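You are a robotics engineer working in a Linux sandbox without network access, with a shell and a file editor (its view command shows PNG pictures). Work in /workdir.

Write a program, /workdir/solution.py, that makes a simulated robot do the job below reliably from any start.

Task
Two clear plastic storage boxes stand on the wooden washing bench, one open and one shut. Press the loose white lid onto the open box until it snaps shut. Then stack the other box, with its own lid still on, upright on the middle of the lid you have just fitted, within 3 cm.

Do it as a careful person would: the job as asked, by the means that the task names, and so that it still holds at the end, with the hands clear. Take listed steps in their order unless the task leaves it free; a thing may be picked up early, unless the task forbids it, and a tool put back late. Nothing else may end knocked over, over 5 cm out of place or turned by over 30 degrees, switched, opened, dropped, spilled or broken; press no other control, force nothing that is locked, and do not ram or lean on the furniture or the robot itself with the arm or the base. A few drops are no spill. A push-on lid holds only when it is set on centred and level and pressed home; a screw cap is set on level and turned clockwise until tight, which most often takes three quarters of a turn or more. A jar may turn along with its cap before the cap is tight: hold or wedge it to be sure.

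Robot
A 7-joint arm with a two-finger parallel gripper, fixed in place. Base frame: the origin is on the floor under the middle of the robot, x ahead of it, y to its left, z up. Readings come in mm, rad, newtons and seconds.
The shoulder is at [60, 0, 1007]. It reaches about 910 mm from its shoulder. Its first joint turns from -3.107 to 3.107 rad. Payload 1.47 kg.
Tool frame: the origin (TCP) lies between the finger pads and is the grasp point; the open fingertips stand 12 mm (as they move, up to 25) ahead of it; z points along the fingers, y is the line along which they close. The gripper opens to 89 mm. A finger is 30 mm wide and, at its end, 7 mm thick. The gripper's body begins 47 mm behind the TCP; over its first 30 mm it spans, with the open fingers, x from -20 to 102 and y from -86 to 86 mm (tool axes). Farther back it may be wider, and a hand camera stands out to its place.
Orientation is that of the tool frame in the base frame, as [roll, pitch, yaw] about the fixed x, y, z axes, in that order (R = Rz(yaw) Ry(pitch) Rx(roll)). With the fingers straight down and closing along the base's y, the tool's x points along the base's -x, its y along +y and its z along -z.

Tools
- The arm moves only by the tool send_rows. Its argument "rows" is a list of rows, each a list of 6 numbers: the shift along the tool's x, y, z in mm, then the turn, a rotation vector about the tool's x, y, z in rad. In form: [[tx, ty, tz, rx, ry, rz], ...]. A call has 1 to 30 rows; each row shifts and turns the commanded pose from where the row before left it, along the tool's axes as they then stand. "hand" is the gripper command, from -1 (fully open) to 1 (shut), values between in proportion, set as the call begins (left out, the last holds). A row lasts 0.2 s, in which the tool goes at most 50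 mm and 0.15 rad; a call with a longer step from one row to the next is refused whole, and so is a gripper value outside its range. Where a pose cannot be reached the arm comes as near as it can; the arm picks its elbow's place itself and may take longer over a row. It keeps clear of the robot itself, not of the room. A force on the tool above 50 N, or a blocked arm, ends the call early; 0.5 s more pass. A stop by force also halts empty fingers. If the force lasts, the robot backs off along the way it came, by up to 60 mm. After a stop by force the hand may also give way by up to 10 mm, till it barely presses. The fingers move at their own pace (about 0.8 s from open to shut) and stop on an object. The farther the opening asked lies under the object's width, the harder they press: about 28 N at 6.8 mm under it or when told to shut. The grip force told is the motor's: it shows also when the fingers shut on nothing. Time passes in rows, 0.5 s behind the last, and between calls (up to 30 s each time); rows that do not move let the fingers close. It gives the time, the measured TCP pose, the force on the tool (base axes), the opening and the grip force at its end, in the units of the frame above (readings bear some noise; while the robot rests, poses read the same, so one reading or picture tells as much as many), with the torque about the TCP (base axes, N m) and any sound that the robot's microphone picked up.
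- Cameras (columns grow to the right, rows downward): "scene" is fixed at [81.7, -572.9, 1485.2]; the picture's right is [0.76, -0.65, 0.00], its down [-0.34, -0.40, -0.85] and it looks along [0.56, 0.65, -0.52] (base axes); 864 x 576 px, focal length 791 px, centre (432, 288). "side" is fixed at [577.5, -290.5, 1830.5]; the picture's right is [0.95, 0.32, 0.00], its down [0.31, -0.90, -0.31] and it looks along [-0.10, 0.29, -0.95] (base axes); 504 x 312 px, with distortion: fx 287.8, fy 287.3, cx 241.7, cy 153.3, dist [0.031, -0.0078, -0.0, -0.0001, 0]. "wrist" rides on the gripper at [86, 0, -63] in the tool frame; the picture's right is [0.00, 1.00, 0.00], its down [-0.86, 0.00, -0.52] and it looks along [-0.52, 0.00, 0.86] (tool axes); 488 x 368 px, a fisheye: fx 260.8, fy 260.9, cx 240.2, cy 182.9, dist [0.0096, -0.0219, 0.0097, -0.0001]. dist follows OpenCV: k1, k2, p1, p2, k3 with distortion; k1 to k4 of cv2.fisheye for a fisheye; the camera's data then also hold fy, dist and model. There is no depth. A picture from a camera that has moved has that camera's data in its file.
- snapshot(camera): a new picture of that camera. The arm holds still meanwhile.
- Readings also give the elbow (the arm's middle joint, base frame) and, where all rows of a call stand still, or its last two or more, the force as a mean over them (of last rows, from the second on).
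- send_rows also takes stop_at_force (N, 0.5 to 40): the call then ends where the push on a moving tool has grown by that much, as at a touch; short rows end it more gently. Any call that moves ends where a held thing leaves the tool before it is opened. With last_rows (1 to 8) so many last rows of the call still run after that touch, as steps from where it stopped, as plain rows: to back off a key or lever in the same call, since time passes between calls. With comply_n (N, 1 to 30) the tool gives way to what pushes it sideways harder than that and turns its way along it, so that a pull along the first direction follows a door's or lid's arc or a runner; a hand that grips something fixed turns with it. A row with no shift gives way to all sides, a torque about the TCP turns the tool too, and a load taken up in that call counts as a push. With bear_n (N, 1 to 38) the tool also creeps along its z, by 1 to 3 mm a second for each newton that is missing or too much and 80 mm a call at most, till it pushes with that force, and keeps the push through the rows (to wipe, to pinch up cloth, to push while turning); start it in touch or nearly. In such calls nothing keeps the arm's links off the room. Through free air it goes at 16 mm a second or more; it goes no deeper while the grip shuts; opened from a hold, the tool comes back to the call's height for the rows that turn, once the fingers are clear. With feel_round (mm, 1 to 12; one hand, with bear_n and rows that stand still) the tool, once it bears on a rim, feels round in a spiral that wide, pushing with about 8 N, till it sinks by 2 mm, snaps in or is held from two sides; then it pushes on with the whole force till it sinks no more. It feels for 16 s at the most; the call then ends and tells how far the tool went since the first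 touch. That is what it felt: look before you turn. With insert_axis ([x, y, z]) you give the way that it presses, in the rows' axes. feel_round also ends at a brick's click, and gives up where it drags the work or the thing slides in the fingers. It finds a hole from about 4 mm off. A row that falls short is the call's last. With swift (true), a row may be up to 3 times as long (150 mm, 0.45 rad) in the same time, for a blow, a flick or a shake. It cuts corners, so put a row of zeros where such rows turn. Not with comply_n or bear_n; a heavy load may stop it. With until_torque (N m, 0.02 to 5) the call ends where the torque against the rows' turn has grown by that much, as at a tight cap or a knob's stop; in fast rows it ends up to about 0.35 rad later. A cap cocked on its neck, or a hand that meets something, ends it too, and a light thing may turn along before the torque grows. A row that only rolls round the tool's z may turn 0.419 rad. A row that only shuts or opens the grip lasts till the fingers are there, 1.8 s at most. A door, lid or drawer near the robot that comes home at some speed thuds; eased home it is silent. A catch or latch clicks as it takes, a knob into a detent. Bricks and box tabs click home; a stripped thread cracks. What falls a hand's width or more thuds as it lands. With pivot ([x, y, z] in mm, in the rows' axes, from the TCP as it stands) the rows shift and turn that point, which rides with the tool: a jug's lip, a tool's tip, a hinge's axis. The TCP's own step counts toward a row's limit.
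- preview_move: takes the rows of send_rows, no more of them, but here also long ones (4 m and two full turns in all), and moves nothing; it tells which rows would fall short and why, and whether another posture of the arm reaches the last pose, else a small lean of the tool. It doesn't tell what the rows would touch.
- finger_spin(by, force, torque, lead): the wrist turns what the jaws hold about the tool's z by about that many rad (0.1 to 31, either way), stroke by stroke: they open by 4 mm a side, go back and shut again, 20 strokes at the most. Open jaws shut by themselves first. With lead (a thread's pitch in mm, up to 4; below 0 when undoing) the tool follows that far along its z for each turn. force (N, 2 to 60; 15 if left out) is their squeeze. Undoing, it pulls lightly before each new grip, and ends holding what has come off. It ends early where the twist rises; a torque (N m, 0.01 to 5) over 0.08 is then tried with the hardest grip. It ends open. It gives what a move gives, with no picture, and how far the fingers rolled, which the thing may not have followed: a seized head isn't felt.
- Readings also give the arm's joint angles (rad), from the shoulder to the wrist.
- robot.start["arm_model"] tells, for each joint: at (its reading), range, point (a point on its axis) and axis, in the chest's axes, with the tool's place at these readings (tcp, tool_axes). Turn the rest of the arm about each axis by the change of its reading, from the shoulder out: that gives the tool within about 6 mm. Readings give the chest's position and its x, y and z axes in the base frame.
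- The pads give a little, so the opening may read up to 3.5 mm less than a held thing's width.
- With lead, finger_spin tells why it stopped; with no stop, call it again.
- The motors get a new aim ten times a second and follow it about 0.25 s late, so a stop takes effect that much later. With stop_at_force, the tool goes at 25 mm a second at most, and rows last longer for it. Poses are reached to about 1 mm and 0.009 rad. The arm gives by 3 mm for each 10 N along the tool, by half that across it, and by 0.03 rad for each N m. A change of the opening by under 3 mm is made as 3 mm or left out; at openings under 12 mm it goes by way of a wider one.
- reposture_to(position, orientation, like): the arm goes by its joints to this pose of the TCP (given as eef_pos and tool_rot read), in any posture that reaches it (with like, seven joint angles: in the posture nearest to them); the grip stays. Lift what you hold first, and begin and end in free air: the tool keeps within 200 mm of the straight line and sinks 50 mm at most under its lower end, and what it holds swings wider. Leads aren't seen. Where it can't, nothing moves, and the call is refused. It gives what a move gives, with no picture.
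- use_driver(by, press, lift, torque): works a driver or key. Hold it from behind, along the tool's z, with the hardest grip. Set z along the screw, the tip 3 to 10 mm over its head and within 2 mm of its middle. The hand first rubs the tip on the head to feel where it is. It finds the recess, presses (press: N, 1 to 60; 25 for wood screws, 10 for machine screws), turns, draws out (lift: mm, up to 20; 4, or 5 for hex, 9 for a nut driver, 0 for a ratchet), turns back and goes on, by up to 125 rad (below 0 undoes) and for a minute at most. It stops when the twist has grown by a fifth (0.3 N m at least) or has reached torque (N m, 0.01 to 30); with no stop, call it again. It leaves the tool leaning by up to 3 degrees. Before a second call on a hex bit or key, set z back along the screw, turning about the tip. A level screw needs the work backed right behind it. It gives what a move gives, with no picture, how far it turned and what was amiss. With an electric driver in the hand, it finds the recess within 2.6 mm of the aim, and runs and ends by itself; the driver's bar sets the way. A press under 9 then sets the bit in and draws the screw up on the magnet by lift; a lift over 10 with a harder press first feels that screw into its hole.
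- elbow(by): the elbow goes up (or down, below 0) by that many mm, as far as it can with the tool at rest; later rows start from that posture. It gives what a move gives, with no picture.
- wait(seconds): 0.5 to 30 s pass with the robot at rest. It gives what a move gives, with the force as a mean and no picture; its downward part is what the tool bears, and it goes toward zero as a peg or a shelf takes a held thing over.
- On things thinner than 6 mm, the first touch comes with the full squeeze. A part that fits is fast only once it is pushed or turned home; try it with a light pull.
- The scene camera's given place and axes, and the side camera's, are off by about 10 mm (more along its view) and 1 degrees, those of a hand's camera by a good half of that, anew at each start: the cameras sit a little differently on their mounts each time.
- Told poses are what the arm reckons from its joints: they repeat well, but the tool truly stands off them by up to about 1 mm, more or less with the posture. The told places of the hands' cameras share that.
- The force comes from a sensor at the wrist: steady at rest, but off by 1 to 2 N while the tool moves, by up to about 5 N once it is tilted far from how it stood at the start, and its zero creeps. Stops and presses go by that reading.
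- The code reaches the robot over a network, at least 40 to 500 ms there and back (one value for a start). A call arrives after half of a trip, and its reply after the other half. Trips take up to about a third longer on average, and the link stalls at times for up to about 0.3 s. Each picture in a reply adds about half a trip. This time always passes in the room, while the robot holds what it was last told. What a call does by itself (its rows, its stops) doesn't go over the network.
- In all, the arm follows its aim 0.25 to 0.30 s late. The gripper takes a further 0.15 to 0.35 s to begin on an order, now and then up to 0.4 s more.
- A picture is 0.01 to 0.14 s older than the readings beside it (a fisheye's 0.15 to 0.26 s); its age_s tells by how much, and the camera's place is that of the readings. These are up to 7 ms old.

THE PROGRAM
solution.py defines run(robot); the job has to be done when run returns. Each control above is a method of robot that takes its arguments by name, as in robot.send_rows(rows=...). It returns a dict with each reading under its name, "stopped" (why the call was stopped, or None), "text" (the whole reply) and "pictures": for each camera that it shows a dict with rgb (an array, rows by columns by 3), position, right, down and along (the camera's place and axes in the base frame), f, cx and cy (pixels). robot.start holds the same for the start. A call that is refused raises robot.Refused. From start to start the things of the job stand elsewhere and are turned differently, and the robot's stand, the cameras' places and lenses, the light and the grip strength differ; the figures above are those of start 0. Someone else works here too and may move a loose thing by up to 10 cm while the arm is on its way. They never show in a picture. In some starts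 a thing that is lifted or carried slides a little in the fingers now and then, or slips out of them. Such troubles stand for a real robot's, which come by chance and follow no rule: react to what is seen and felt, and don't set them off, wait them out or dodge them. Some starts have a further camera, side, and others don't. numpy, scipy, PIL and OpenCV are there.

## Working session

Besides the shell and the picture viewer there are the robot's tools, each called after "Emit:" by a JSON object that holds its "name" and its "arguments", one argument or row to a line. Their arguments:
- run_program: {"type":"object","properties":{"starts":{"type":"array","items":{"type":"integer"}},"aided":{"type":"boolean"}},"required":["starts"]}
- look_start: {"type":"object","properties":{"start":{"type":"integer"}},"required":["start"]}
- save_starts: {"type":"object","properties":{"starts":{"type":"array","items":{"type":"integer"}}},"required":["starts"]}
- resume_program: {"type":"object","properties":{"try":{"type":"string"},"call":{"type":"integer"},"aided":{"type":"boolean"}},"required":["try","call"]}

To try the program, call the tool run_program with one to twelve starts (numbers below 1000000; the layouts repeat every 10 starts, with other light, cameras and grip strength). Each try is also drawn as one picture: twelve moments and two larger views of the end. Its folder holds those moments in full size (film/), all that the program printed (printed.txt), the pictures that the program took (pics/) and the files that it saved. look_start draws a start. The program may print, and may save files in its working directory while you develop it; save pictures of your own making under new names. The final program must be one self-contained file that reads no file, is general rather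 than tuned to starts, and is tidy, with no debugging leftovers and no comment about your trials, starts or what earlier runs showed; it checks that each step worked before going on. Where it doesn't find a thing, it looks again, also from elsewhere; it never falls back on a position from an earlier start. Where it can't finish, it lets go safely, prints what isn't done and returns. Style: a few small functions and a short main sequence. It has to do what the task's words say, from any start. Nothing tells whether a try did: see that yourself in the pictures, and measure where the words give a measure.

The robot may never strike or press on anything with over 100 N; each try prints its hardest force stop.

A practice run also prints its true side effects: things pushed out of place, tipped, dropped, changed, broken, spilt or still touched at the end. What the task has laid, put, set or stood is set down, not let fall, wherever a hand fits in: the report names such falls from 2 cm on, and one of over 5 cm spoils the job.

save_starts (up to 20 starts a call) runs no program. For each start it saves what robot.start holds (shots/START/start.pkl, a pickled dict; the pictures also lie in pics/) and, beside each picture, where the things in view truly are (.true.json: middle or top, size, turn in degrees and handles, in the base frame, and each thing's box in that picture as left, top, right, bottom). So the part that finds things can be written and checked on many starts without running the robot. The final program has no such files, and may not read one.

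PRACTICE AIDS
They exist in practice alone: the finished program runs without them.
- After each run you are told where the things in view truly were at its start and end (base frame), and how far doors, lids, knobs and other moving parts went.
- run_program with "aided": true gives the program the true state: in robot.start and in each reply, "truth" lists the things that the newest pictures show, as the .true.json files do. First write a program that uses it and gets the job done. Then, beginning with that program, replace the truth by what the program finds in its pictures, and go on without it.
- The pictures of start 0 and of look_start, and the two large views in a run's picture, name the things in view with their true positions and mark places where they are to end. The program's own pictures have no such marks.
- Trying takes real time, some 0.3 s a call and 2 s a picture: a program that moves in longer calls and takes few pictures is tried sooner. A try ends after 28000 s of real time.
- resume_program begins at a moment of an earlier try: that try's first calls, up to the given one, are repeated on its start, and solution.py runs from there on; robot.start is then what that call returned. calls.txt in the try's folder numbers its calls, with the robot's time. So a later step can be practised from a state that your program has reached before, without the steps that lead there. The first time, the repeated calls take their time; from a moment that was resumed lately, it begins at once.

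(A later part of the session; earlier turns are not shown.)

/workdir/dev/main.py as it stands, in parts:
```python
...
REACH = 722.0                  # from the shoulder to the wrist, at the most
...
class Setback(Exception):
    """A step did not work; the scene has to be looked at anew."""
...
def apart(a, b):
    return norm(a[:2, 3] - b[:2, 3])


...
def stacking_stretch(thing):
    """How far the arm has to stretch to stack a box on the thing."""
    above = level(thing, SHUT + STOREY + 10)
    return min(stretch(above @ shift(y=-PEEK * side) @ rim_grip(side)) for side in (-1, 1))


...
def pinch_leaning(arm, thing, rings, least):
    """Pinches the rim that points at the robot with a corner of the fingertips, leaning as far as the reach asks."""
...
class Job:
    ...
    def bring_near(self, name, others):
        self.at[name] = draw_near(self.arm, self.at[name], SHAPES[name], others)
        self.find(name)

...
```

```bash
cd /workdir && sed -n 330,800p dev/main.py
```

```text
    for guess in guesses:
        if not any(share > 0.93 and apart(guess, pose) < 60 for pose, share in fits):
            fits.append(confirm(view, rings, guess))
    for pose, share in sorted(fits, key=lambda entry: -entry[1]):
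        if share > (0.75 if rings is LID else 0.65) and all(apart(pose, other) > 50 for other in found):
            found.append(pose)
    return sorted(found, key=lambda pose: apart(pose, around))


# ------------------------------------------------------------------ moving

def within_reach(tool):
    """The tool's pose, drawn towards the robot if the arm would fall short of it."""
    wrist = apply(tool, WRIST) - SHOULDER
    share = np.sqrt(max(0, (REACH + 5) ** 2 - wrist[2] ** 2)) / norm(wrist[:2])
    return shift(*wrist[:2] * min(0, share - 1)) @ tool


def route(start, goals, step):
    """Tool poses on the straight ways through the goals, rolling the way round that avoids the wrist's stop."""
    poses = []
    for begin, end in zip([start, *goals], goals):
        turn = roll(end) - roll(begin) + bearing(end) - bearing(begin)
        lean, way = rotvec(inv(begin) @ spin(z=-turn) @ end), end[:3, 3] - begin[:3, 3]
        count = int(max(norm(way) / step, (abs(np.radians(turn)) + norm(lean)) / 0.12)) + 1
        for u in np.arange(1, count + 1) / count:
            poses.append(spin(z=u * turn) @ begin @ frame(turn=u * lean))
            poses[-1][:3, 3] = begin[:3, 3] + u * way
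    return [within_reach(pose) for pose in poses]


class Arm:
    def __init__(self, robot):
        self.robot, self.now, self.sounds = robot, robot.start, ""
        self.mount = inv(self.pose) @ camera_pose(robot.start["pictures"]["wrist"])
        self.fix = np.eye(4)
        self.grip = None         # the tool's pose in the frame of the lid that it holds

    @property
    def pose(self):
        pose = shift(*self.now["eef_pos"])
        pose[:3, :3] = Rotation.from_euler("xyz", self.now["tool_rot"]).as_matrix()
        return pose

    @property
    def held(self):
        return self.pose @ inv(self.grip)

    def send(self, rows, **options):
        """Gives True if all rows ran."""
        try:
            self.now = self.robot.send_rows(rows=rows, **options)
        except self.robot.Refused as refusal:
            raise Setback(f"a move was refused: {refusal}") from None
        self.sounds += str(self.now.get("heard", ""))
        if self.grip is not None and self.now["finger_gap"] < 6:
            note("SLIP at", np.r_[self.held[:3, 3], heading(self.held), tilt(self.held)])  # DEV
            raise Setback("the load slipped out of the fingers")
        return not self.now["stopped"]

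    def follow(self, poses, **options):
        """Takes the tool through the poses; gives True if nothing stopped it."""
        for part in (poses[k:k + 30] for k in range(0, len(poses), 30)):
            steps = [inv(a) @ b for a, b in zip([self.pose] + part, part)]
            if not self.send([np.r_[step[:3, 3], rotvec(step)].tolist() for step in steps], **options):
                return False
        return True

    def move(self, *goals, step=35, slack=6, **options):
        poses = route(self.pose, goals, step)
        if not self.follow(poses + poses[-1:] * 2, **options):
            raise Setback("the arm was stopped on its way: " + self.now["stopped"])
        if norm((self.pose - goals[-1])[:3, 3]) > slack:
            raise Setback("the arm fell short of its goal")

    def touch(self, goal):
        """Creeps towards the goal; gives True if it met something on the way."""
        return not self.follow(route(self.pose, [goal], 1.2), stop_at_force=2.5)

    def travel(self, goal, **options):
        """Goes to the goal with the empty hand clear above the boxes."""
        rise = max(0, min(goal[2, 3], BENCH + 140) - self.pose[2, 3])
        self.move(shift(z=rise) @ self.pose, goal, **options)

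    def jaws(self, opening):
        self.grip = None
        self.send([[0] * 6], hand=1 - opening / 44.4)

    def look(self):
        picture = self.robot.snapshot(camera="wrist")["pictures"]["wrist"]
        dump(self, picture)  # DEV
        return View(picture, self.pose, self.now["finger_gap"], self.fix)

    def vantage(self, target, distance, turn=0, lean=26):
        """The tool pose from which the camera sees the target clear of the fingers, leaning as far as it needs."""
        spot = apply(self.mount @ self.fix, distance * np.array([0, -0.174, 0.985]))
        tools = [shift(*target[:3, 3]) @ spin(z=bearing(target)) @ spin(y=-angle) @ spin(z=turn) @ DOWN @ shift(*-spot)
                 for angle in range(lean, 60, 3)]
        return next((tool for tool in tools if stretch(tool) < REACH - 10), tools[-1])

    def look_at(self, target, distance, turn=0, lean=26):
        self.travel(self.vantage(target, distance, turn, lean), slack=np.inf, hand=1)
        return self.look()

    def unfold(self):
        """Takes the posture with the elbow up and the wrist in the middle of its range."""
        goal = self.vantage(shift(*LOOKOUTS[0][0], BENCH), 420)
        try:
            self.now = self.robot.reposture_to(
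                position=goal[:3, 3].tolist(), like=[np.radians(bearing(goal)), 0, 0, 1.7, 0, 1.2, 0],
                orientation=Rotation.from_matrix(goal[:3, :3]).as_euler("xyz").tolist())
        except self.robot.Refused:
            self.move(self.pose @ spin(z=-90 * np.sign(self.now["joint angles"][6])))


# ------------------------------------------------------------------ finding

def sweep(arm, rings):
    """Yields what is seen of a kind of thing from one lookout after another."""
    for row in LOOKOUTS:
        places = [shift(x, y, BOX_TOP if rings is RIM else BENCH + 40) for x, y in row]
        for place in sorted(places, key=lambda place: abs(bearing(place) - bearing(arm.pose))):
            yield from detect(arm.look_at(place, 380), rings, place, 330)


def inspect(arm, rings, guess, wanted):
    """Looks closely at a thing that should be near the guess; gives its pose, or None, and the last view."""
    misses = 0
    for distance, turn in ((210, 0), (330, 30), (210, 0), (260, -40), (210, 0), (260, 50)):
        view = arm.look_at(guess, distance, turn)
        found = next(filter(wanted, detect(view, rings, guess, 0.65 * distance)), None)
        if found is None:
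            misses += 1
        elif distance < 300 and norm((found - guess)[:3, 3]) < 45:
            return found, view
        else:
            guess, misses = found, 0
        if misses == 2:
            break
    return None, view


def locate(arm, rings, guess, wanted):
    """Finds a lid or open box whose pose is `wanted`: near the guess, if there is one, or anywhere on the bench."""
    pose, view = (None, None) if guess is None else inspect(arm, rings, guess, wanted)
    sightings = filter(wanted, sweep(arm, rings))
    while pose is None:
        guess = next(sightings, None)
        if guess is None:
            raise NotFound("the open box was not found" if rings is RIM else "a lid was not found")
        pose, view = inspect(arm, rings, guess, wanted)
    return pose, view


def calibrate(arm):
    """Finds the shut box and, from four views of its lid, the wrist camera's true pose; gives that lid's pose."""
    shut, _ = locate(arm, LID, None, lambda pose: pose[2, 3] > (LOOSE + SHUT) / 2)
    views, found = [], []
    for distance, turn, lean in ((300, 0, 21), (190, -70, 18), (190, 0, 42), (190, 70, 18)):
        view = arm.look_at(shut, distance, turn, lean)
        for pose in detect(view, LID, shut, 50)[:1]:
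            views.append(view)
            found.append(edges(view, LID, pose @ spin(z=180 * (pose[:3, 0] @ shut[:3, 0] < 0)), 2))
    if len(views) < 4:
        raise Setback("the shut box was not seen from all sides")
    for blur in (10, 2, 0.5):
        shut, fix, share = solve(views, found, level(shut, SHUT), FLAT + MOUNT, blur)
    note("CAL", fix[:3, 3], np.degrees(rotvec(fix)), round(share, 2))  # DEV
    if share < 0.85:
        raise Setback("the views of the shut box do not agree")
    arm.fix = fix
    return shut


# ------------------------------------------------------------------ handling

def rim_grip(side):
    """The tool's pose, in a lid's frame, when it pinches the middle of one long rim."""
    return shift(0, 42.5 * side, RECESS + TIP) @ DOWN


def strain(tool):
    """How awkward a tool pose is for the arm."""
    return 10 * max(0, stretch(tool) - REACH + 30) + 30 * max(0, abs(roll(tool)) - 135)


def can_take(lid):
    return min(stretch(lid @ shift(z=45) @ rim_grip(side)) for side in (-1, 1)) < REACH


def stacking_stretch(thing):
    """How far the arm has to stretch to stack a box on the thing."""
    above = level(thing, SHUT + STOREY + 10)
    return min(stretch(above @ shift(y=-PEEK * side) @ rim_grip(side)) for side in (-1, 1))


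def choose_grip(lid, goal, others):
    """Which way round to take the lid and to set it down, and by which rim. Gives lid, goal and side."""
    def cost(choice):
        lid, goal, side = choice
        take, put = lid @ rim_grip(side), goal @ rim_grip(side)
        cramped = take[2, 3] < BOX_TOP + TIP and room(lid @ shift(y=25 * side), others) < min(5, room(lid, others))
        return (strain(take @ shift(z=-45)) + strain(put) + 0.5 * stretch(put) - 4 * take[2, 3] + 300 * cramped
                + 0.6 * abs(roll(put) - roll(take)))

    return min(((lid @ spin(z=a), goal @ spin(z=b), side) for a in (0, 180) for b in (0, 180) for side in (-1, 1)),
               key=cost)


def pinch_leaning(arm, thing, rings, least):
    """Pinches the rim that points at the robot with a corner of the fingertips, leaning as far as the reach asks."""
    walls = [thing @ spin(z=turn) @ shift(y=side * (78 if turn % 180 else 42))
             for turn in (0, 90, 180, 270) for side in (-1, 1)]
    tools = [wall @ shift(z=RECESS if rings is LID else -20) @ DOWN @ spin(y=lean) @ shift(15, 0, -TIP)
             for lean in range(least, 75, 5) for wall in sorted(walls, key=stretch) if abs(roll(wall)) < 50]
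    tool = next((tool for tool in tools if stretch(tool @ shift(z=-55)) < REACH - 5), None)
    if tool is None:
        raise Setback("it is out of reach")
    arm.travel(shift(z=20) @ tool @ shift(z=-35), hand=1 - AJAR / 44.4)
    seen, share = fit([arm.look()], rings, thing, FREE if rings is LID else UPRIGHT)
    log(arm, "lean", seen, share, tilt(tool @ DOWN))  # DEV
    if share < 0.6 or apart(seen, thing) > 8:
        raise Setback("it is no longer where it was")
    arm.move(shift(z=25) @ tool, step=10)
    touched = arm.touch(shift(z=-10 * (rings is LID)) @ tool)
    arm.jaws(0)
    note("LEAN", touched, arm.now["finger_gap"], (arm.pose - tool)[:3, 3])  # DEV
    if touched != (rings is LID) or arm.now["finger_gap"] < 1:
        raise Setback("the fingers missed the rim")


def draw_near(arm, thing, rings, others):
    """Slides a thing that is out of easy reach to a free place nearer by; gives its new pose."""
    def cost(move):
        cramped = sum(not way_is_clear(thing, move @ thing, others, margin) for margin in (25, 50))
        askew = min(abs(move[:3, 3] @ thing[:3, :2]))
        return (norm(move[:3, 3]) + 10 * max(0, stacking_stretch(move @ thing) - REACH + 20) + 30 * cramped
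                + 10 * max(0, 40 - room(move @ thing, others)) + askew)

    moves = [spin(z=angle) @ shift(way) @ spin(z=-angle) for way in range(30, 300, 15) for angle in range(90, 271, 10)]
    moves = [move for move in moves if (move @ thing)[0, 3] > 540 and way_is_clear(thing, move @ thing, others, 5)]
    if not moves:
        raise Setback("there is no free place within reach")
    move = min(moves, key=cost)
    pinch_leaning(arm, thing, rings, 10)
    note("DRAW", move[:2, 3])  # DEV
    raised = shift(z=6) @ arm.pose
    arm.move(raised, move @ raised, move @ shift(z=-5) @ raised, step=12)
    let_go(arm)
    return move @ thing


def push_back(arm, box, home):
    """Pushes a box by its wall, with both fingertips, along that axis which brings it nearest to its home pose.

    Gives the shift that the box should have made."""
    start, way = shift(*box[:2, 3], BENCH + 42) @ spin(z=heading(home)), (home - box)[:2, 3]
    walls = [start @ spin(z=turn) @ shift(-(40 if turn % 180 else 76)) for turn in (0, 90, 180, 270)]
    wall = max((wall for wall in walls if abs(roll(wall)) < 80), key=lambda wall: wall[:2, 0] @ way)
    length, tool = max(0, wall[:2, 0] @ way), spin(y=-70) @ DOWN @ shift(-15, 0, -TIP)
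    arm.travel(wall @ shift(-55, 0, 110) @ tool, hand=0)
    arm.move(wall @ shift(-25) @ tool, step=15)
    arm.follow(route(arm.pose, [wall @ shift(length) @ tool], 5), stop_at_force=8)
    note("PUSH", round(length), arm.now["stopped"], arm.now["force"])  # DEV
    back = shift(*-50 * wall[:3, 0])
    arm.move(back @ arm.pose, shift(z=130) @ back @ arm.pose, step=20)
    return shift(*length * wall[:3, 0])


def pick(arm, lid, side, view):
    """Pinches a lid's rim after a last look from right above it."""
    arm.travel(lid @ shift(z=45) @ rim_grip(side), hand=1 - AJAR / 44.4)
    close = arm.look()
    seen, share = fit([close], LID, lid, FREE)
    if share < 0.65 or apart(seen, lid) > 8:
        raise Setback("the lid is no longer where it was")
    lid, _ = fit([view, close], LID, seen, FREE, (3, 2))
    log(arm, "pick", lid, share)  # DEV
    grip = lid @ rim_grip(side)
    arm.move(grip @ shift(z=-10), step=5, stop_at_force=6)
    arm.touch(grip @ shift(z=4))
    depth = (inv(grip) @ arm.pose)[2, 3]
    arm.jaws(0)
    note("GRIP", round(depth, 1), arm.now["finger_gap"], arm.now["grip_force"], arm.now["force"], round((inv(grip) @ arm.pose)[2, 3], 1))  # DEV
    if not 9 < arm.now["finger_gap"] < 15 or depth < -3:
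        raise Setback("the fingers missed the rim")
    arm.grip = shift(x=(inv(lid) @ arm.pose)[0, 3]) @ rim_grip(side)


def carry(arm, goal, others):
    """Takes the load to a pose: low while it is far off and the way is free, then up, end first across, and round."""
    def twist(pose):
        angle = roll(pose @ arm.grip)
        return abs(angle - roll(arm.pose)) + abs(angle - roll(goal @ arm.grip)) + 30 * max(0, abs(angle) - 150)

    start = shift(z=15) @ arm.held
    distance, height = apart(start, goal), max(goal[2, 3], start[2, 3] - 5)
    way = [start, level(start, height)]
    if distance > 100:
        ahead = (goal - start)[:2, 3] / distance
        place = shift(*goal[:2, 3] - min(300, distance) * ahead)
        stage = min((place @ spin(z=direction(ahead) + turn) for turn in (0, 180)), key=twist)
        if distance > 330 and way_is_clear(start, stage, others, 40):
            way[1:] = [level(stage, start[2, 3])]
        way += [level(stage, height)] * 2 + [shift(*goal[:2, 3], height) @ spin(z=heading(stage))]
    arm.move(*[pose @ arm.grip for pose in way + [goal]], step=25, slack=30)


def peek(arm, rings, target):
    """Holds the load, which is over the target, a little aside and finds where the target is now."""
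    arm.move(arm.held @ shift(y=-PEEK * np.sign(arm.grip[1, 3])) @ arm.grip, step=12, slack=12)
    view = arm.look()
    view.hide(apply(arm.held, outline(LID)[0]), 4)
    for spans in ((7, 5, 3, 2), (20, 14, 9, 5, 3, 2)):
        seen, share = fit([view], rings, target, (6, 6, 0.5, 0.01, 0.01, 2), spans)
        log(arm, "peek", seen, share, (inv(target) @ seen)[:2, 3], heading(inv(target) @ seen))  # DEV
        if share > 0.75 and apart(seen, target) < 20:
            return level(seen, target[2, 3])
    raise Setback("the box is no longer where it was")


def let_go(arm):
    arm.jaws(AJAR - 6)
    arm.move(arm.pose @ shift(z=-35), step=15, slack=np.inf)


def set_down(arm, place):
    """Lowers the held thing until it is borne, and lets go."""
    arm.move(shift(z=10) @ place @ arm.grip, step=5, stop_at_force=8)
    if not arm.touch(shift(z=-8) @ place @ arm.grip):
        raise Setback("there is nothing under the load")
    note("SET", round(arm.held[2, 3] - place[2, 3], 1))  # DEV
    let_go(arm)


def hook_on(arm, box, side):
    """Lowers the lid's gripped edge outside the rim, pushes it home against the box and swings the lid level."""
    def hinged(angle, push, lift):
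        edge = box @ shift(0, side * (45 - push), lift)
        return edge @ spin(x=-side * angle) @ shift(0, -side * 45.5, -0.3) @ arm.grip

    arm.move(hinged(14, -15, 22), step=20)
    lower = [hinged(14, -15, lift) for lift in (16, 10, 6, 3, 3)]
    slide = [hinged(14, push, 3) for push in np.linspace(-13, 3, 9)]
    swing = [hinged(14 * (1 - u), 3 + 2.5 * u, 3 - 1.5 * u) for u in np.linspace(0.1, 1, 10)]
    arm.follow(lower + slide + swing)
    log(arm, "hooked")  # DEV
    let_go(arm)


def press_home(arm, lid):
    """Presses on the lid with shut fingers, harder and harder, until it snaps; gives True if it did."""
    for along in (0, 45, -45):
        if "snap" in arm.sounds:
            break
        tool = level(lid, SEATED + RECESS + TIP) @ shift(along) @ spin(z=bearing(lid) - heading(lid)) @ DOWN
        arm.travel(shift(z=22) @ tool, hand=1)
        if not arm.touch(shift(z=-5) @ tool):
            raise Setback("the lid is no longer where it was")
        note("PRESS", round(arm.pose[2, 3] - tool[2, 3], 1), end=" ")  # DEV
        seated = arm.pose[2, 3] < tool[2, 3] + 2
        for force in (15, 24, 31, 38, 38):
            if seated and "snap" not in arm.sounds:
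                arm.send([[0] * 6] * 8, bear_n=force)
                note(force, end=" ")  # DEV
        note(arm.sounds)  # DEV
        arm.move(shift(z=45) @ arm.pose, step=10, slack=np.inf)
        if not seated:
            break
    return "snap" in arm.sounds


# ------------------------------------------------------------------ the job

class Job:
    """The steps of the job, and where each thing was last known to be."""

    def __init__(self, arm):
        self.arm = arm
        self.at = dict.fromkeys(SHAPES)
        self.load = None         # name of what the hand took last
        self.free_place = {}     # where each load last stood clear of the rest
        self.home = None         # where the lower box stood, if it had to be drawn nearer

    def could_be(self, name, pose):
        """Whether what is seen in this pose can be the named thing."""
        at = self.at
        on_a_box = tilt(pose) < 10 and pose[2, 3] > (LOOSE + SHUT) / 2
        if name == "lid" and on_a_box and (at["box"] is None or apart(pose, at["box"]) > 130):
            return False
        return all(norm((pose - at[other])[:3, 3]) > 40 for other in ("lid", "shut") if other != name)

    def find(self, name):
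        """Looks for the named thing anew; gives the last view."""
        self.at[name], view = locate(self.arm, SHAPES[name], self.at[name], lambda pose: self.could_be(name, pose))
        log(self.arm, "found " + name, self.at[name])  # DEV
        return view

    def bring_near(self, name, others):
        self.at[name] = draw_near(self.arm, self.at[name], SHAPES[name], others)
        self.find(name)

    def fetch(self, name, view, goal, others):
        """Takes the named thing; gives the goal, turned to suit the grip, and the side that is gripped."""
        if not can_take(self.at[name]):
            self.bring_near(name, others)
            raise Setback("the load lay out of reach and was drawn nearer")
        lid, goal, side = choose_grip(self.at[name], goal, others)
        if room(lid, others) > 30 or name not in self.free_place:
            self.free_place[name] = lid
        pick(self.arm, lid, side, view)
        self.load = name
        return goal, side

    def ready_base(self, name, others):
        """Finds the box that is to be built on and, if it stands too far off for that, draws it nearer."""
        self.find(name)
        if stacking_stretch(self.at[name]) > REACH:
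            self.home = self.at[name] if self.home is None else self.home
            self.bring_near(name, others)

    def survey(self):
        self.arm.unfold()
        self.at["shut"] = calibrate(self.arm)

    def lid_is_seated(self):
        return tilt(self.at["lid"]) < 5 and abs(self.at["lid"][2, 3] - SEATED) < 3.5

    def place_lid(self, view):
        arm, at = self.arm, self.at
        if at["box"] is None or room(at["lid"], [at["box"]]) > 15:
            self.ready_base("box", [at["lid"], at["shut"]])
        box, side = self.fetch("lid", view, level(at["box"], BOX_TOP), [at["box"], at["shut"]])
        arm.sounds = ""
        carry(arm, shift(z=26) @ box, [at["shut"]])
        at["box"] = peek(arm, RIM, box)
        hook_on(arm, at["box"], side)
        at["lid"] = level(at["box"], SEATED)

    def close_box(self):
        view = self.find("lid")
        if not self.lid_is_seated():
            self.place_lid(view)
            view = self.find("lid")
            if not self.lid_is_seated():
                raise Setback("the lid is not seated")
        if not press_home(self.arm, self.at["lid"]):
            self.place_lid(view)
            raise Setback("the lid did not snap and was set on anew")

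    def is_stacked(self):
        top, lower = self.at["shut"], self.at["lid"]
        return apart(top, lower) < 16 and tilt(top) < 7 and abs(top[2, 3] - SHUT - STOREY) < 8

    def place_box(self, view):
        arm, at = self.arm, self.at
        lower, _ = self.fetch("shut", view, level(at["lid"], SHUT), [at["lid"]])
        carry(arm, shift(z=STOREY + 10) @ lower, [])
        at["lid"] = peek(arm, LID, lower)
        at["shut"] = shift(z=STOREY) @ at["lid"] @ spin(z=10)
        set_down(arm, at["shut"])
        self.find("shut")

    def put_back(self):
        """Pushes the stack towards the place from which its lower box was drawn."""
        at, top = self.at, self.at["shut"]
        at["shut"] = push_back(self.arm, at["lid"], self.home) @ top
        self.find("shut")
        at["lid"] = shift(*(at["shut"] - top)[:2, 3]) @ at["lid"]

    def stack(self):
```

```bash
cd /workdir && sed -n 800,870p dev/main.py
```

```text
    def stack(self):
        if room(self.at["shut"], [self.at["lid"]]) > 15:
            self.ready_base("lid", [self.at["shut"]])
        view = self.find("shut")
        if not self.is_stacked():
            self.place_box(view)
        for _ in range(2):
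            if self.is_stacked() and self.home is not None and apart(self.at["lid"], self.home) > 30:
                self.put_back()
        if not self.is_stacked():
            raise Setback("the box does not stand on the middle of the lid")

    def recover(self):
        """Sets down what is still held, notes where the load went, and lifts the hand clear."""
        arm = self.arm
        try:
            if arm.grip is not None and arm.now["finger_gap"] >= 6:
                place = min((self.free_place[self.load] @ spin(z=turn) for turn in (0, 180)),
                            key=lambda pose: abs(roll(pose @ arm.grip) - roll(arm.pose)))
                carry(arm, level(place, max(arm.held[2, 3], place[2, 3] + 20)), [])
                set_down(arm, place)
                self.at[self.load] = place
        except Setback as setback:
            print("While setting down:", setback)
        if arm.grip is not None:
            self.at[self.load] = shift(z=-20) @ arm.held
        arm.jaws(AJAR)
        arm.follow(route(arm.pose, [shift(z=40) @ arm.pose], 20))

    def achieve(self, step):
        """Tries a step again after each setback; gives True once it has worked."""
        patience = PATIENCE
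        while patience > 0:
            try:
                step()
                return True
            except Setback as setback:
                print(f"{step.__name__}: {setback}")
                log(self.arm, f"*** {step.__name__}: {setback}")  # DEV
                patience -= setback.weight
                self.recover()
        return False


def run(robot):
    arm = Arm(robot)
    job = Job(arm)
    if not (job.achieve(job.survey) and job.achieve(job.close_box)):
        print("Not done: the lid is not snapped on, and the boxes are not stacked.")
    elif not job.achieve(job.stack):
        print("Not done: the lid is on, but the boxes are not stacked.")
    else:
        print("Done: the lid has snapped shut and the other box stands on its middle.")
    arm.follow(route(arm.pose, [arm.vantage(shift(560, arm.pose[1, 3], BENCH), 420)], 35))
np.set_printoptions(precision=1, suppress=True, linewidth=200)  # DEV
def dump(arm, picture):  # DEV
    import pickle  # DEV
    pickle.dump(dict(pic=picture, pose=arm.pose, gap=arm.now["finger_gap"], fix=arm.fix, grip=arm.grip, truth=arm.now.get("truth"), t=arm.now["t"]), open(f"v{arm.now['t']:06.1f}.pkl", "wb"))  # DEV
def log(arm, tag, pose=None, *more):  # DEV
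    things = [t for t in arm.now.get("truth", []) if t["name"] in ("lid", "food box") and apart(shift(*t["centre"]), arm.pose) < 220]  # DEV
    print(f"{arm.now['t']:.0f}s", tag, "" if pose is None else np.r_[pose[:3, 3], heading(pose), tilt(pose)], *[np.round(m, 2) for m in more], *[f"{t['name'][0]}({t['centre'][0]:.0f},{t['centre'][1]:.0f},{t['centre'][2]:.0f} y{t['yaw']:.0f} t{t['tilt']})" for t in things], file=LOG, flush=True)  # DEV
LOG = open("log.txt", "w")  # DEV
def note(*a, **k): print(*a, **k, file=LOG, flush=True)  # DEV
```

```bash
cd /workdir && python3 - <<'E'
p='dev/main.py'
s=open(p).read()
def rep(a,b,n=1):
    global s
    assert s.count(a)==n,(a,s.count(a))
    s=s.replace(a,b)
rep("def pinch_leaning(arm, thing, rings, least):","def pinch_leaning(arm, thing, rings):")
rep("range(least, 75, 5)","range(10, 75, 5)")
rep("pinch_leaning(arm, thing, rings, 10)","pinch_leaning(arm, thing, rings)")
rep('''        raise Setback("it is out of reach")''','''        raise Setback("the rim is out of reach")''')
rep('''        raise Setback("it is no longer where it was")''','''        raise Setback("the rim is no longer where it was")''')
rep('''    if share < 0.65 or apart(seen, lid) > 8:
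        raise Setback("the lid is no longer where it was")''','''    if share < 0.65 or apart(seen, lid) > 8:
        raise Setback("the rim is no longer where it was")''')
rep('''            self.bring_near(name, others)

    def survey''','''            self.bring_near(name, others)
            if stacking_stretch(self.at[name]) > REACH:
                raise Setback("the box still stands too far off")

    def survey''')
rep('''        print("Done: the lid has snapped shut and the other box stands on its middle.")
''','''        print("The lid has snapped shut and the other box stands on its middle.")
        if job.home is not None and apart(job.at["lid"], job.home) > 50:
            print("Not done: the stack is not back where its lower box stood.")
''')
open(p,'w').write(s)
E
grep -v '# DEV' dev/main.py > solution.py && python3 -m py_compile solution.py && awk 'length>120' solution.py; wc solution.py; grep -n "open(\|truth\|pickle\|note(\|log(" solution.py; tail -20 solution.py
```

```text
  840  5177 38416 solution.py
170:        self.greyness = np.log(self.blue) - 0.7 * np.log(self.red)
301:        return [np.log(sample(colour, pixels)[view.shows(pixels)]) for colour in (view.blue, view.red)]
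                return True
            except Setback as setback:
                print(f"{step.__name__}: {setback}")
                patience -= setback.weight
                self.recover()
        return False


def run(robot):
    arm = Arm(robot)
    job = Job(arm)
    if not (job.achieve(job.survey) and job.achieve(job.close_box)):
        print("Not done: the lid is not snapped on, and the boxes are not stacked.")
    elif not job.achieve(job.stack):
        print("Not done: the lid is on, but the boxes are not stacked.")
    else:
        print("The lid has snapped shut and the other box stands on its middle.")
        if job.home is not None and apart(job.at["lid"], job.home) > 50:
            print("Not done: the stack is not back where its lower box stood.")
    arm.follow(route(arm.pose, [arm.vantage(shift(560, arm.pose[1, 3], BENCH), 420)], 35))
```

Emit:
{"name": "run_program", "arguments": {
  "starts": [100,101,102,103,104,105,106,107,108,109]
}}

```text
start 100: the program ran to its end; ended at 142 s after 61 calls; force stops 0; side effects: none; picture: runs/022_start100/film.png
truly, at the start (base frame, mm): food box middle [588.0, 264.0, 880.0], turned -111.0 degrees; food box middle [649.0, -270.0, 880.0], turned -90.0 degrees; lid middle [610.0, -30.0, 863.0], turned -90.0 degrees; lid middle [649.0, -270.0, 909.0], turned -90.0 degrees
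truly, at the end (base frame, mm): food box middle [594.0, 262.0, 880.0], turned -111.0 degrees; food box middle [594.0, 262.0, 948.0], turned -102.0 degrees; lid middle [594.0, 262.0, 909.0], turned -111.0 degrees; lid middle [594.0, 262.0, 977.0], turned -102.0 degrees
truly, parts that move: torch crank turns from 0 (shut) to 360 (open) degrees: 0 at the start, 0 to 0 on the way, 0 at the end; torch switch slides from 0 (shut) to 8 (open) mm: 0 at the start, 0 to 0 on the way, 0 at the end; soap flaker crank turns from 0 (shut) to 360 (open) degrees: 0 at the start, 0 to 0 on the way, 0 at the end; grater drum turns from 0 (shut) to 360 (open) degrees: 0 at the start, 0 to 0 on the way, 0 at the end; peg jaw turns from 0 (shut) to 20 (open) degrees: -0 at the start, -0 to -0 on the way, -0 at the end; peg jaw turns from 0 (shut) to 20 (open) degrees: -0 at the start, -0 to -0 on the way, -0 at the end; peg jaw turns from 0 (shut) to 20 (open) degrees: -0 at the start, -0 to -0 on the way, -0 at the end; peg jaw turns from 0 (shut) to 20 (open) degrees: -0 at the start, -0 to -0 on the way, -0 at the end
The lid has snapped shut and the other box stands on its middle.

start 101: the program ran to its end; ended at 196 s after 83 calls; force stops 0; side effects: none; picture: runs/022_start101/film.png
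truly, at the start (base frame, mm): food box middle [627.0, 160.0, 880.0], turned -137.0 degrees; food box middle [560.0, -302.0, 880.0], turned -90.0 degrees; lid middle [560.0, -30.0, 863.0], turned -90.0 degrees
truly, at the end (base frame, mm): food box middle [634.0, 155.0, 880.0], turned -138.0 degrees; food box middle [634.0, 154.0, 948.0], turned 52.0 degrees; lid middle [634.0, 155.0, 909.0], turned -138.0 degrees; lid middle [634.0, 154.0, 977.0], turned 52.0 degrees
truly, parts that move: torch crank turns from 0 (shut) to 360 (open) degrees: 0 at the start, 0 to 0 on the way, 0 at the end; torch switch slides from 0 (shut) to 8 (open) mm: 0 at the start, 0 to 0 on the way, 0 at the end; soap flaker crank turns from 0 (shut) to 360 (open) degrees: 0 at the start, 0 to 0 on the way, 0 at the end; peg jaw turns from 0 (shut) to 20 (open) degrees: -0 at the start, -0 to -0 on the way, -0 at the end; peg jaw turns from 0 (shut) to 20 (open) degrees: -0 at the start, -0 to -0 on the way, -0 at the end; peg jaw turns from 0 (shut) to 20 (open) degrees: -0 at the start, -0 to -0 on the way, -0 at the end; stain spray trigger turns from 0 (shut) to 18 (open) degrees: -0 at the start, -0 to -0 on the way, -0 at the end; peg jaw turns from 0 (shut) to 20 (open) degrees: -0 at the start, -0 to -0 on the way, -0 at the end
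stack: the load slipped out of the fingers
stack: the fingers missed the rim
The lid has snapped shut and the other box stands on its middle.

start 102: the program ran to its end; ended at 209 s after 83 calls; force stops 0; side effects: none; picture: runs/022_start102/film.png
truly, at the start (base frame, mm): food box middle [617.0, 264.0, 880.0], turned 169.0 degrees; food box middle [664.0, -270.0, 880.0], turned -90.0 degrees; lid middle [610.0, -30.0, 863.0], turned -90.0 degrees
truly, at the end (base frame, mm): food box middle [621.0, 271.0, 880.0], turned 169.0 degrees; food box middle [622.0, 273.0, 948.0], turned 0.0 degrees; lid middle [621.0, 271.0, 909.0], turned -11.0 degrees; lid middle [622.0, 273.0, 977.0], turned 0.0 degrees
truly, parts that move: torch crank turns from 0 (shut) to 360 (open) degrees: 0 at the start, 0 to 0 on the way, 0 at the end; torch switch slides from 0 (shut) to 8 (open) mm: 0 at the start, 0 to 0 on the way, 0 at the end; soap flaker crank turns from 0 (shut) to 360 (open) degrees: 0 at the start, 0 to 0 on the way, 0 at the end; grater drum turns from 0 (shut) to 360 (open) degrees: 0 at the start, 0 to 0 on the way, 0 at the end; peg jaw turns from 0 (shut) to 20 (open) degrees: -0 at the start, -0 to -0 on the way, -0 at the end; peg jaw turns from 0 (shut) to 20 (open) degrees: -0 at the start, -0 to -0 on the way, -0 at the end; peg jaw turns from 0 (shut) to 20 (open) degrees: -0 at the start, -0 to -0 on the way, -0 at the end; peg jaw turns from 0 (shut) to 20 (open) degrees: -0 at the start, -0 to -0 on the way, -0 at the end
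close_box: the load slipped out of the fingers
close_box: the load slipped out of the fingers
The lid has snapped shut and the other box stands on its middle.

start 103: the program ran to its end; ended at 221 s after 94 calls; force stops 0; side effects: none; picture: runs/022_start103/film.png
truly, at the start (base frame, mm): food box middle [591.0, 379.0, 880.0], turned 33.0 degrees; food box middle [611.0, -220.0, 880.0], turned -90.0 degrees; lid middle [560.0, 20.0, 863.0], turned -90.0 degrees
truly, at the end (base frame, mm): food box middle [589.0, 384.0, 880.0], turned 32.0 degrees; food box middle [590.0, 386.0, 948.0], turned 43.0 degrees; lid middle [589.0, 384.0, 909.0], turned -148.0 degrees; lid middle [590.0, 386.0, 977.0], turned 43.0 degrees; scrubbing brush middle [770.0, 470.0, 869.0], turned -70.0 degrees
truly, parts that move: torch crank turns from 0 (shut) to 360 (open) degrees: 0 at the start, 0 to 0 on the way, 0 at the end; torch switch slides from 0 (shut) to 8 (open) mm: 0 at the start, 0 to 0 on the way, 0 at the end; soap flaker crank turns from 0 (shut) to 360 (open) degrees: 0 at the start, 0 to 0 on the way, 0 at the end; grater drum turns from 0 (shut) to 360 (open) degrees: 0 at the start, 0 to 0 on the way, 0 at the end; peg jaw turns from 0 (shut) to 20 (open) degrees: -0 at the start, -0 to -0 on the way, -0 at the end; peg jaw turns from 0 (shut) to 20 (open) degrees: -0 at the start, -0 to -0 on the way, -0 at the end; peg jaw turns from 0 (shut) to 20 (open) degrees: -0 at the start, -0 to -0 on the way, -0 at the end; stain spray trigger turns from 0 (shut) to 18 (open) degrees: -0 at the start, -0 to -0 on the way, -0 at the end
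survey: the views of the shut box do not agree
survey: the views of the shut box do not agree
The lid has snapped shut and the other box stands on its middle.

start 104: the program ran to its end; ended at 188 s after 79 calls; force stops 0; side effects: none; picture: runs/022_start104/film.png
truly, at the start (base frame, mm): food box middle [548.0, 319.0, 880.0], turned -64.0 degrees; food box middle [506.0, -270.0, 880.0], turned -90.0 degrees; lid middle [610.0, -30.0, 863.0], turned -90.0 degrees; lid middle [506.0, -270.0, 909.0], turned -90.0 degrees; torch crank middle [706.0, -305.0, 915.0], turned to 0.0 degrees (shut 0.0, open 360.0); torch switch middle [726.0, -361.0, 898.0], slid to 0.0 (shut 0.0, open 8.0); dynamo torch middle [726.0, -333.0, 875.0], turned -90.0 degrees
truly, at the end (base frame, mm): food box middle [554.0, 325.0, 880.0], turned -64.0 degrees; food box middle [554.0, 324.0, 948.0], turned -53.0 degrees; lid middle [554.0, 325.0, 909.0], turned -64.0 degrees; lid middle [554.0, 324.0, 977.0], turned -53.0 degrees
truly, parts that move: torch crank turns from 0 (shut) to 360 (open) degrees: 0 at the start, 0 to 0 on the way, 0 at the end; torch switch slides from 0 (shut) to 8 (open) mm: 0 at the start, 0 to 0 on the way, 0 at the end
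close_box: the load slipped out of the fingers
close_box: the lid did not snap and was set on anew
The lid has snapped shut and the other box stands on its middle.

start 105: the program ran to its end; ended at 205 s after 94 calls; force stops 0; side effects: none; picture: runs/022_start105/film.png
truly, at the start (base frame, mm): food box middle [563.0, 312.0, 880.0], turned -166.0 degrees; food box middle [560.0, -320.0, 880.0], turned -90.0 degrees; lid middle [560.0, -30.0, 863.0], turned -90.0 degrees; lid middle [560.0, -320.0, 909.0], turned -90.0 degrees
truly, at the end (base frame, mm): food box middle [563.0, 317.0, 880.0], turned -166.0 degrees; food box middle [564.0, 319.0, 948.0], turned 24.0 degrees; lid middle [563.0, 317.0, 909.0], turned 14.0 degrees; lid middle [564.0, 319.0, 977.0], turned 24.0 degrees
truly, parts that move: torch crank turns from 0 (shut) to 360 (open) degrees: 0 at the start, 0 to 0 on the way, 0 at the end; torch switch slides from 0 (shut) to 8 (open) mm: 0 at the start, 0 to 0 on the way, 0 at the end; soap flaker crank turns from 0 (shut) to 360 (open) degrees: 0 at the start, 0 to 0 on the way, 0 at the end; peg jaw turns from 0 (shut) to 20 (open) degrees: -0 at the start, -0 to -0 on the way, -0 at the end; stain spray trigger turns from 0 (shut) to 18 (open) degrees: -0 at the start, -0 to -0 on the way, -0 at the end; peg jaw turns from 0 (shut) to 20 (open) degrees: -0 at the start, -0 to -0 on the way, -0 at the end; peg jaw turns from 0 (shut) to 20 (open) degrees: -0 at the start, -0 to -0 on the way, -0 at the end; peg jaw turns from 0 (shut) to 20 (open) degrees: -0 at the start, -0 to -0 on the way, -0 at the end
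close_box: the load slipped out of the fingers
close_box: the load slipped out of the fingers
close_box: the load slipped out of the fingers
The lid has snapped shut and the other box stands on its middle.

start 106: the program ran to its end; ended at 145 s after 61 calls; force stops 0; side effects: none; picture: runs/022_start106/film.png
truly, at the start (base frame, mm): food box middle [609.0, 324.0, 880.0], turned 149.0 degrees; food box middle [580.0, -270.0, 880.0], turned -90.0 degrees; lid middle [610.0, -30.0, 863.0], turned -90.0 degrees; lid middle [580.0, -270.0, 909.0], turned -90.0 degrees
truly, at the end (base frame, mm): food box middle [611.0, 329.0, 880.0], turned 149.0 degrees; food box middle [611.0, 328.0, 948.0], turned -21.0 degrees; lid middle [611.0, 329.0, 909.0], turned -31.0 degrees; lid middle [611.0, 328.0, 977.0], turned -21.0 degrees
truly, parts that move: torch crank turns from 0 (shut) to 360 (open) degrees: 0 at the start, 0 to 0 on the way, 0 at the end; torch switch slides from 0 (shut) to 8 (open) mm: 0 at the start, 0 to 0 on the way, 0 at the end; soap flaker crank turns from 0 (shut) to 360 (open) degrees: 0 at the start, 0 to 0 on the way, 0 at the end; peg jaw turns from 0 (shut) to 20 (open) degrees: -0 at the start, -0 to -0 on the way, -0 at the end; peg jaw turns from 0 (shut) to 20 (open) degrees: -0 at the start, -0 to -0 on the way, -0 at the end; peg jaw turns from 0 (shut) to 20 (open) degrees: -0 at the start, -0 to -0 on the way, -0 at the end; peg jaw turns from 0 (shut) to 20 (open) degrees: -0 at the start, -0 to -0 on the way, -0 at the end; peg jaw turns from 0 (shut) to 20 (open) degrees: -0 at the start, -0 to -0 on the way, -0 at the end
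The lid has snapped shut and the other box stands on its middle.

start 107: the program ran to its end; ended at 195 s after 79 calls; force stops 0; side effects: none; picture: runs/022_start107/film.png
truly, at the start (base frame, mm): food box middle [822.0, 156.0, 880.0], turned -101.0 degrees; food box middle [650.0, -270.0, 880.0], turned -90.0 degrees; lid middle [610.0, -30.0, 863.0], turned -90.0 degrees; lid middle [650.0, -270.0, 909.0], turned -90.0 degrees; torch crank middle [850.0, -305.0, 915.0], turned to 0.0 degrees (shut 0.0, open 360.0)
truly, at the end (base frame, mm): food box middle [821.0, 154.0, 880.0], turned -101.0 degrees; food box middle [819.0, 154.0, 948.0], turned -91.0 degrees; lid middle [821.0, 154.0, 909.0], turned -101.0 degrees; lid middle [819.0, 154.0, 977.0], turned -91.0 degrees
truly, parts that move: torch crank turns from 0 (shut) to 360 (open) degrees: 0 at the start, 0 to 0 on the way, 0 at the end; torch switch slides from 0 (shut) to 8 (open) mm: 0 at the start, 0 to 0 on the way, 0 at the end; soap flaker crank turns from 0 (shut) to 360 (open) degrees: 0 at the start, 0 to 0 on the way, 0 at the end; grater drum turns from 0 (shut) to 360 (open) degrees: 0 at the start, 0 to 0 on the way, 0 at the end; peg jaw turns from 0 (shut) to 20 (open) degrees: -0 at the start, -0 to -0 on the way, -0 at the end; peg jaw turns from 0 (shut) to 20 (open) degrees: -0 at the start, -0 to -0 on the way, -0 at the end; peg jaw turns from 0 (shut) to 20 (open) degrees: -0 at the start, -0 to -0 on the way, -0 at the end; peg jaw turns from 0 (shut) to 20 (open) degrees: -0 at the start, -0 to -0 on the way, -0 at the end
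The lid has snapped shut and the other box stands on its middle.

start 108: the program ran to its end; ended at 137 s after 61 calls; force stops 0; side effects: none; picture: runs/022_start108/film.png
truly, at the start (base frame, mm): food box middle [590.0, 115.0, 880.0], turned -48.0 degrees; food box middle [583.0, -320.0, 880.0], turned -90.0 degrees; lid middle [610.0, -80.0, 863.0], turned -90.0 degrees; lid middle [583.0, -320.0, 909.0], turned -90.0 degrees
truly, at the end (base frame, mm): food box middle [596.0, 118.0, 880.0], turned -49.0 degrees; food box middle [596.0, 116.0, 948.0], turned -39.0 degrees; lid middle [596.0, 118.0, 909.0], turned -49.0 degrees; lid middle [596.0, 116.0, 977.0], turned -39.0 degrees
truly, parts that move: torch crank turns from 0 (shut) to 360 (open) degrees: 0 at the start, 0 to 0 on the way, 0 at the end; torch switch slides from 0 (shut) to 8 (open) mm: 0 at the start, 0 to 0 on the way, 0 at the end; soap flaker crank turns from 0 (shut) to 360 (open) degrees: 0 at the start, 0 to 0 on the way, 0 at the end; peg jaw turns from 0 (shut) to 20 (open) degrees: -0 at the start, -0 to -0 on the way, -0 at the end; peg jaw turns from 0 (shut) to 20 (open) degrees: -0 at the start, -0 to -0 on the way, -0 at the end; peg jaw turns from 0 (shut) to 20 (open) degrees: -0 at the start, -0 to -0 on the way, -0 at the end; peg jaw turns from 0 (shut) to 20 (open) degrees: -0 at the start, -0 to -0 on the way, -0 at the end; peg jaw turns from 0 (shut) to 20 (open) degrees: -0 at the start, -0 to -0 on the way, -0 at the end
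The lid has snapped shut and the other box stands on its middle.

start 109: the program ran to its end; ended at 142 s after 62 calls; force stops 0; side effects: none; picture: runs/022_start109/film.png
truly, at the start (base frame, mm): food box middle [556.0, 290.0, 880.0], turned 8.0 degrees; food box middle [527.0, -220.0, 880.0], turned -90.0 degrees; lid middle [610.0, 20.0, 863.0], turned -90.0 degrees
truly, at the end (base frame, mm): food box middle [557.0, 295.0, 880.0], turned 8.0 degrees; food box middle [556.0, 294.0, 948.0], turned 19.0 degrees; lid middle [557.0, 295.0, 909.0], turned 8.0 degrees; lid middle [556.0, 294.0, 977.0], turned 19.0 degrees
truly, parts that move: torch crank turns from 0 (shut) to 360 (open) degrees: 0 at the start, 0 to 0 on the way, 0 at the end; torch switch slides from 0 (shut) to 8 (open) mm: 0 at the start, 0 to 0 on the way, 0 at the end
The lid has snapped shut and the other box stands on its middle.
```

View /workdir/runs/022_start104/film.png

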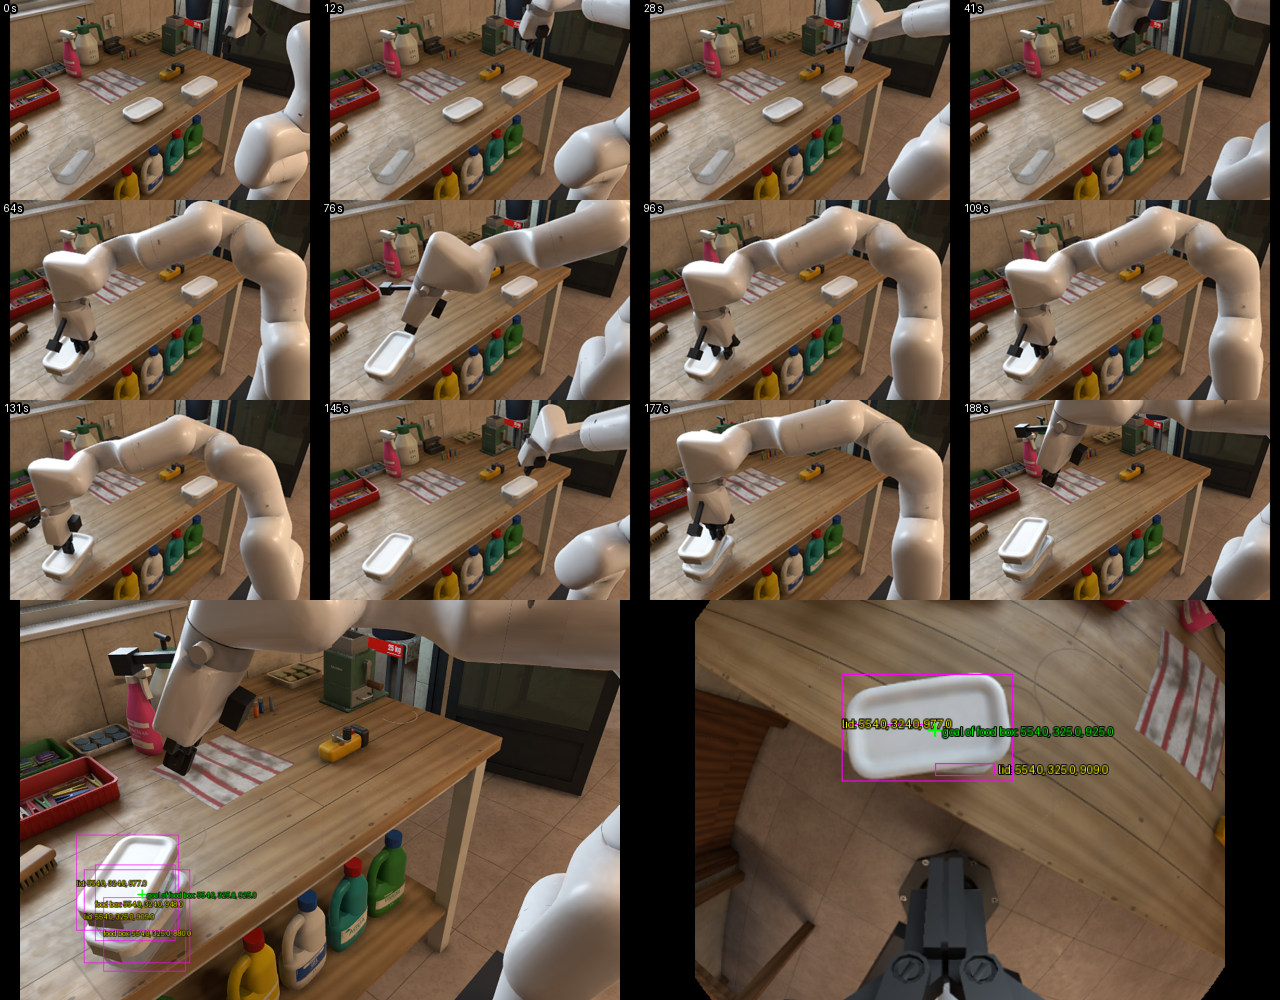

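```bash
cd /workdir && cp solution.py dev/final_v1.py && ls runs/022_start103 runs/022_start103/pics | head -80; cut -c1-220 runs/022_start104/calls.txt | sed -n 1,90p
```

```text
runs/022_start103:
calls.txt
film
film.png
pics
printed.txt
solution.py

runs/022_start103/pics:
000_scene.json
000_scene.png
000_side.json
000_side.png
000_wrist.json
000_wrist.png
004_wrist.json
004_wrist.png
006_wrist.json
006_wrist.png
009_wrist.json
009_wrist.png
011_wrist.json
011_wrist.png
015_wrist.json
015_wrist.png
018_wrist.json
018_wrist.png
024_wrist.json
024_wrist.png
027_wrist.json
027_wrist.png
029_wrist.json
029_wrist.png
032_wrist.json
032_wrist.png
035_wrist.json
035_wrist.png
038_wrist.json
038_wrist.png
044_wrist.json
044_wrist.png
047_wrist.json
047_wrist.png
049_wrist.json
049_wrist.png
052_wrist.json
052_wrist.png
055_wrist.json
055_wrist.png
058_wrist.json
058_wrist.png
061_wrist.json
061_wrist.png
063_wrist.json
063_wrist.png
066_wrist.json
066_wrist.png
068_wrist.json
068_wrist.png
071_wrist.json
071_wrist.png
073_wrist.json
073_wrist.png
082_wrist.json
082_wrist.png
089_wrist.json
089_wrist.png
099_wrist.json
099_wrist.png
102_wrist.json
102_wrist.png
104_wrist.json
104_wrist.png
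113_wrist.json
113_wrist.png
120_wrist.json
120_wrist.png
1 3.6 s reposture_to
2 6.3 s send_rows
3 6.5 s snapshot
4 9.6 s send_rows
5 9.9 s snapshot
6 12.3 s send_rows
7 12.6 s snapshot
8 17.1 s send_rows
9 17.4 s snapshot
10 22.6 s send_rows
11 22.8 s snapshot
12 28.0 s send_rows
13 28.2 s snapshot
14 32.9 s send_rows
15 33.2 s snapshot
16 37.1 s send_rows
17 37.4 s snapshot
18 40.6 s send_rows
19 40.9 s snapshot
20 45.1 s send_rows
21 45.3 s snapshot
22 50.3 s send_rows
23 50.6 s snapshot
24 53.6 s send_rows
25 56.5 s send_rows
26 58.1 s send_rows
27 64.1 s send_rows
28 65.7 s send_rows
29 66.0 s snapshot
30 67.8 s send_rows
31 69.5 s send_rows
32 70.8 s send_rows
33 76.3 s send_rows
34 76.6 s snapshot
35 79.2 s send_rows
36 83.5 s send_rows
37 85.8 s send_rows
38 90.4 s send_rows
39 90.6 s snapshot
40 93.7 s send_rows
41 96.5 s send_rows
42 97.9 s send_rows
43 99.7 s send_rows
44 101.3 s send_rows
45 101.6 s snapshot
46 103.6 s send_rows
47 109.2 s send_rows
48 110.6 s send_rows
49 112.5 s send_rows
50 113.9 s send_rows
51 115.3 s send_rows
52 120.7 s send_rows
53 121.0 s snapshot
54 123.6 s send_rows
55 128.7 s send_rows
56 131.1 s send_rows
57 133.5 s send_rows
58 135.9 s send_rows
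59 138.1 s send_rows
60 140.3 s send_rows
61 140.6 s snapshot
62 145.4 s send_rows
63 145.7 s snapshot
64 152.5 s send_rows
65 152.8 s snapshot
66 155.9 s send_rows
67 158.8 s send_rows
68 160.4 s send_rows
69 167.2 s send_rows
70 169.6 s send_rows
71 171.2 s send_rows
72 171.5 s snapshot
73 173.9 s send_rows
74 176.8 s send_rows
75 178.2 s send_rows
76 180.0 s send_rows
77 185.4 s send_rows
78 185.7 s snapshot
79 187.6 s send_rows
```

```bash
cd /workdir && cat runs/022_start103/pics/009_wrist.json; echo; cut -c1-100 runs/022_start103/calls.txt | sed -n 1,48p; python3 - <<'E'
from PIL import Image
import glob
fs=sorted(glob.glob('runs/022_start103/pics/*_wrist.png'))[1:19]
W=Image.new('RGB',(488*6//2,368*3//2))
for i,f in enumerate(fs):
    W.paste(Image.open(f).resize((244,184)),((i%6)*244,(i//6)*184))
W.save('dev/m103.png'); print(fs)
E
```

```text
{"position": [618.1, -218.2, 1199.3], "right": [-0.3649, -0.931, 0.0034], "down": [-0.9159, 0.3597, 0.1787], "along": [-0.1676, 0.0621, -0.9839], "f": 260.8, "cx": 240.2, "cy": 182.9, "fy": 260.9, "dist": [0.0096, -0.0219, 0.0097, -0.0001], "model": "fisheye", "age_s": 0.178}
1 3.7 s reposture_to
2 6.3 s send_rows
3 6.6 s snapshot
4 10.0 s send_rows
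5 10.3 s snapshot
6 12.8 s send_rows
7 13.1 s snapshot
8 17.7 s send_rows
9 18.0 s snapshot
10 24.2 s send_rows
11 24.5 s snapshot
12 30.4 s send_rows
13 30.7 s snapshot
14 32.9 s send_rows
15 34.3 s send_rows
16 36.8 s reposture_to
17 39.1 s send_rows
18 39.4 s snapshot
19 42.7 s send_rows
20 43.0 s snapshot
21 45.5 s send_rows
22 45.8 s snapshot
23 50.4 s send_rows
24 50.7 s snapshot
25 57.0 s send_rows
26 57.3 s snapshot
27 63.2 s send_rows
28 63.5 s snapshot
29 65.7 s send_rows
30 67.2 s send_rows
31 69.6 s reposture_to
32 71.9 s send_rows
33 72.2 s snapshot
34 75.6 s send_rows
35 75.9 s snapshot
36 78.4 s send_rows
37 78.7 s snapshot
38 83.2 s send_rows
39 83.5 s snapshot
40 88.8 s send_rows
41 89.1 s snapshot
42 94.9 s send_rows
43 95.2 s snapshot
44 100.4 s send_rows
45 100.7 s snapshot
46 104.9 s send_rows
47 105.2 s snapshot
48 108.3 s send_rows
['runs/022_start103/pics/004_wrist.png', 'runs/022_start103/pics/006_wrist.png', 'runs/022_start103/pics/009_wrist.png', 'runs/022_start103/pics/011_wrist.png', 'runs/022_start103/pics/015_wrist.png', 'runs/022_start103/pics/018_wrist.png', 'runs/022_start103/pics/024_wrist.png', 'runs/022_start103/pics/027_wrist.png', 'runs/022_start103/pics/029_wrist.png', 'runs/022_start103/pics/032_wrist.png', 'runs/022_start103/pics/035_wrist.png', 'runs/022_start103/pics/038_wrist.png', 'runs/022_start103/pics/044_wrist.png', 'runs/022_start103/pics/047_wrist.png', 'runs/022_start103/pics/049_wrist.png', 'runs/022_start103/pics/052_wrist.png', 'runs/022_start103/pics/055_wrist.png', 'runs/022_start103/pics/058_wrist.png']
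```

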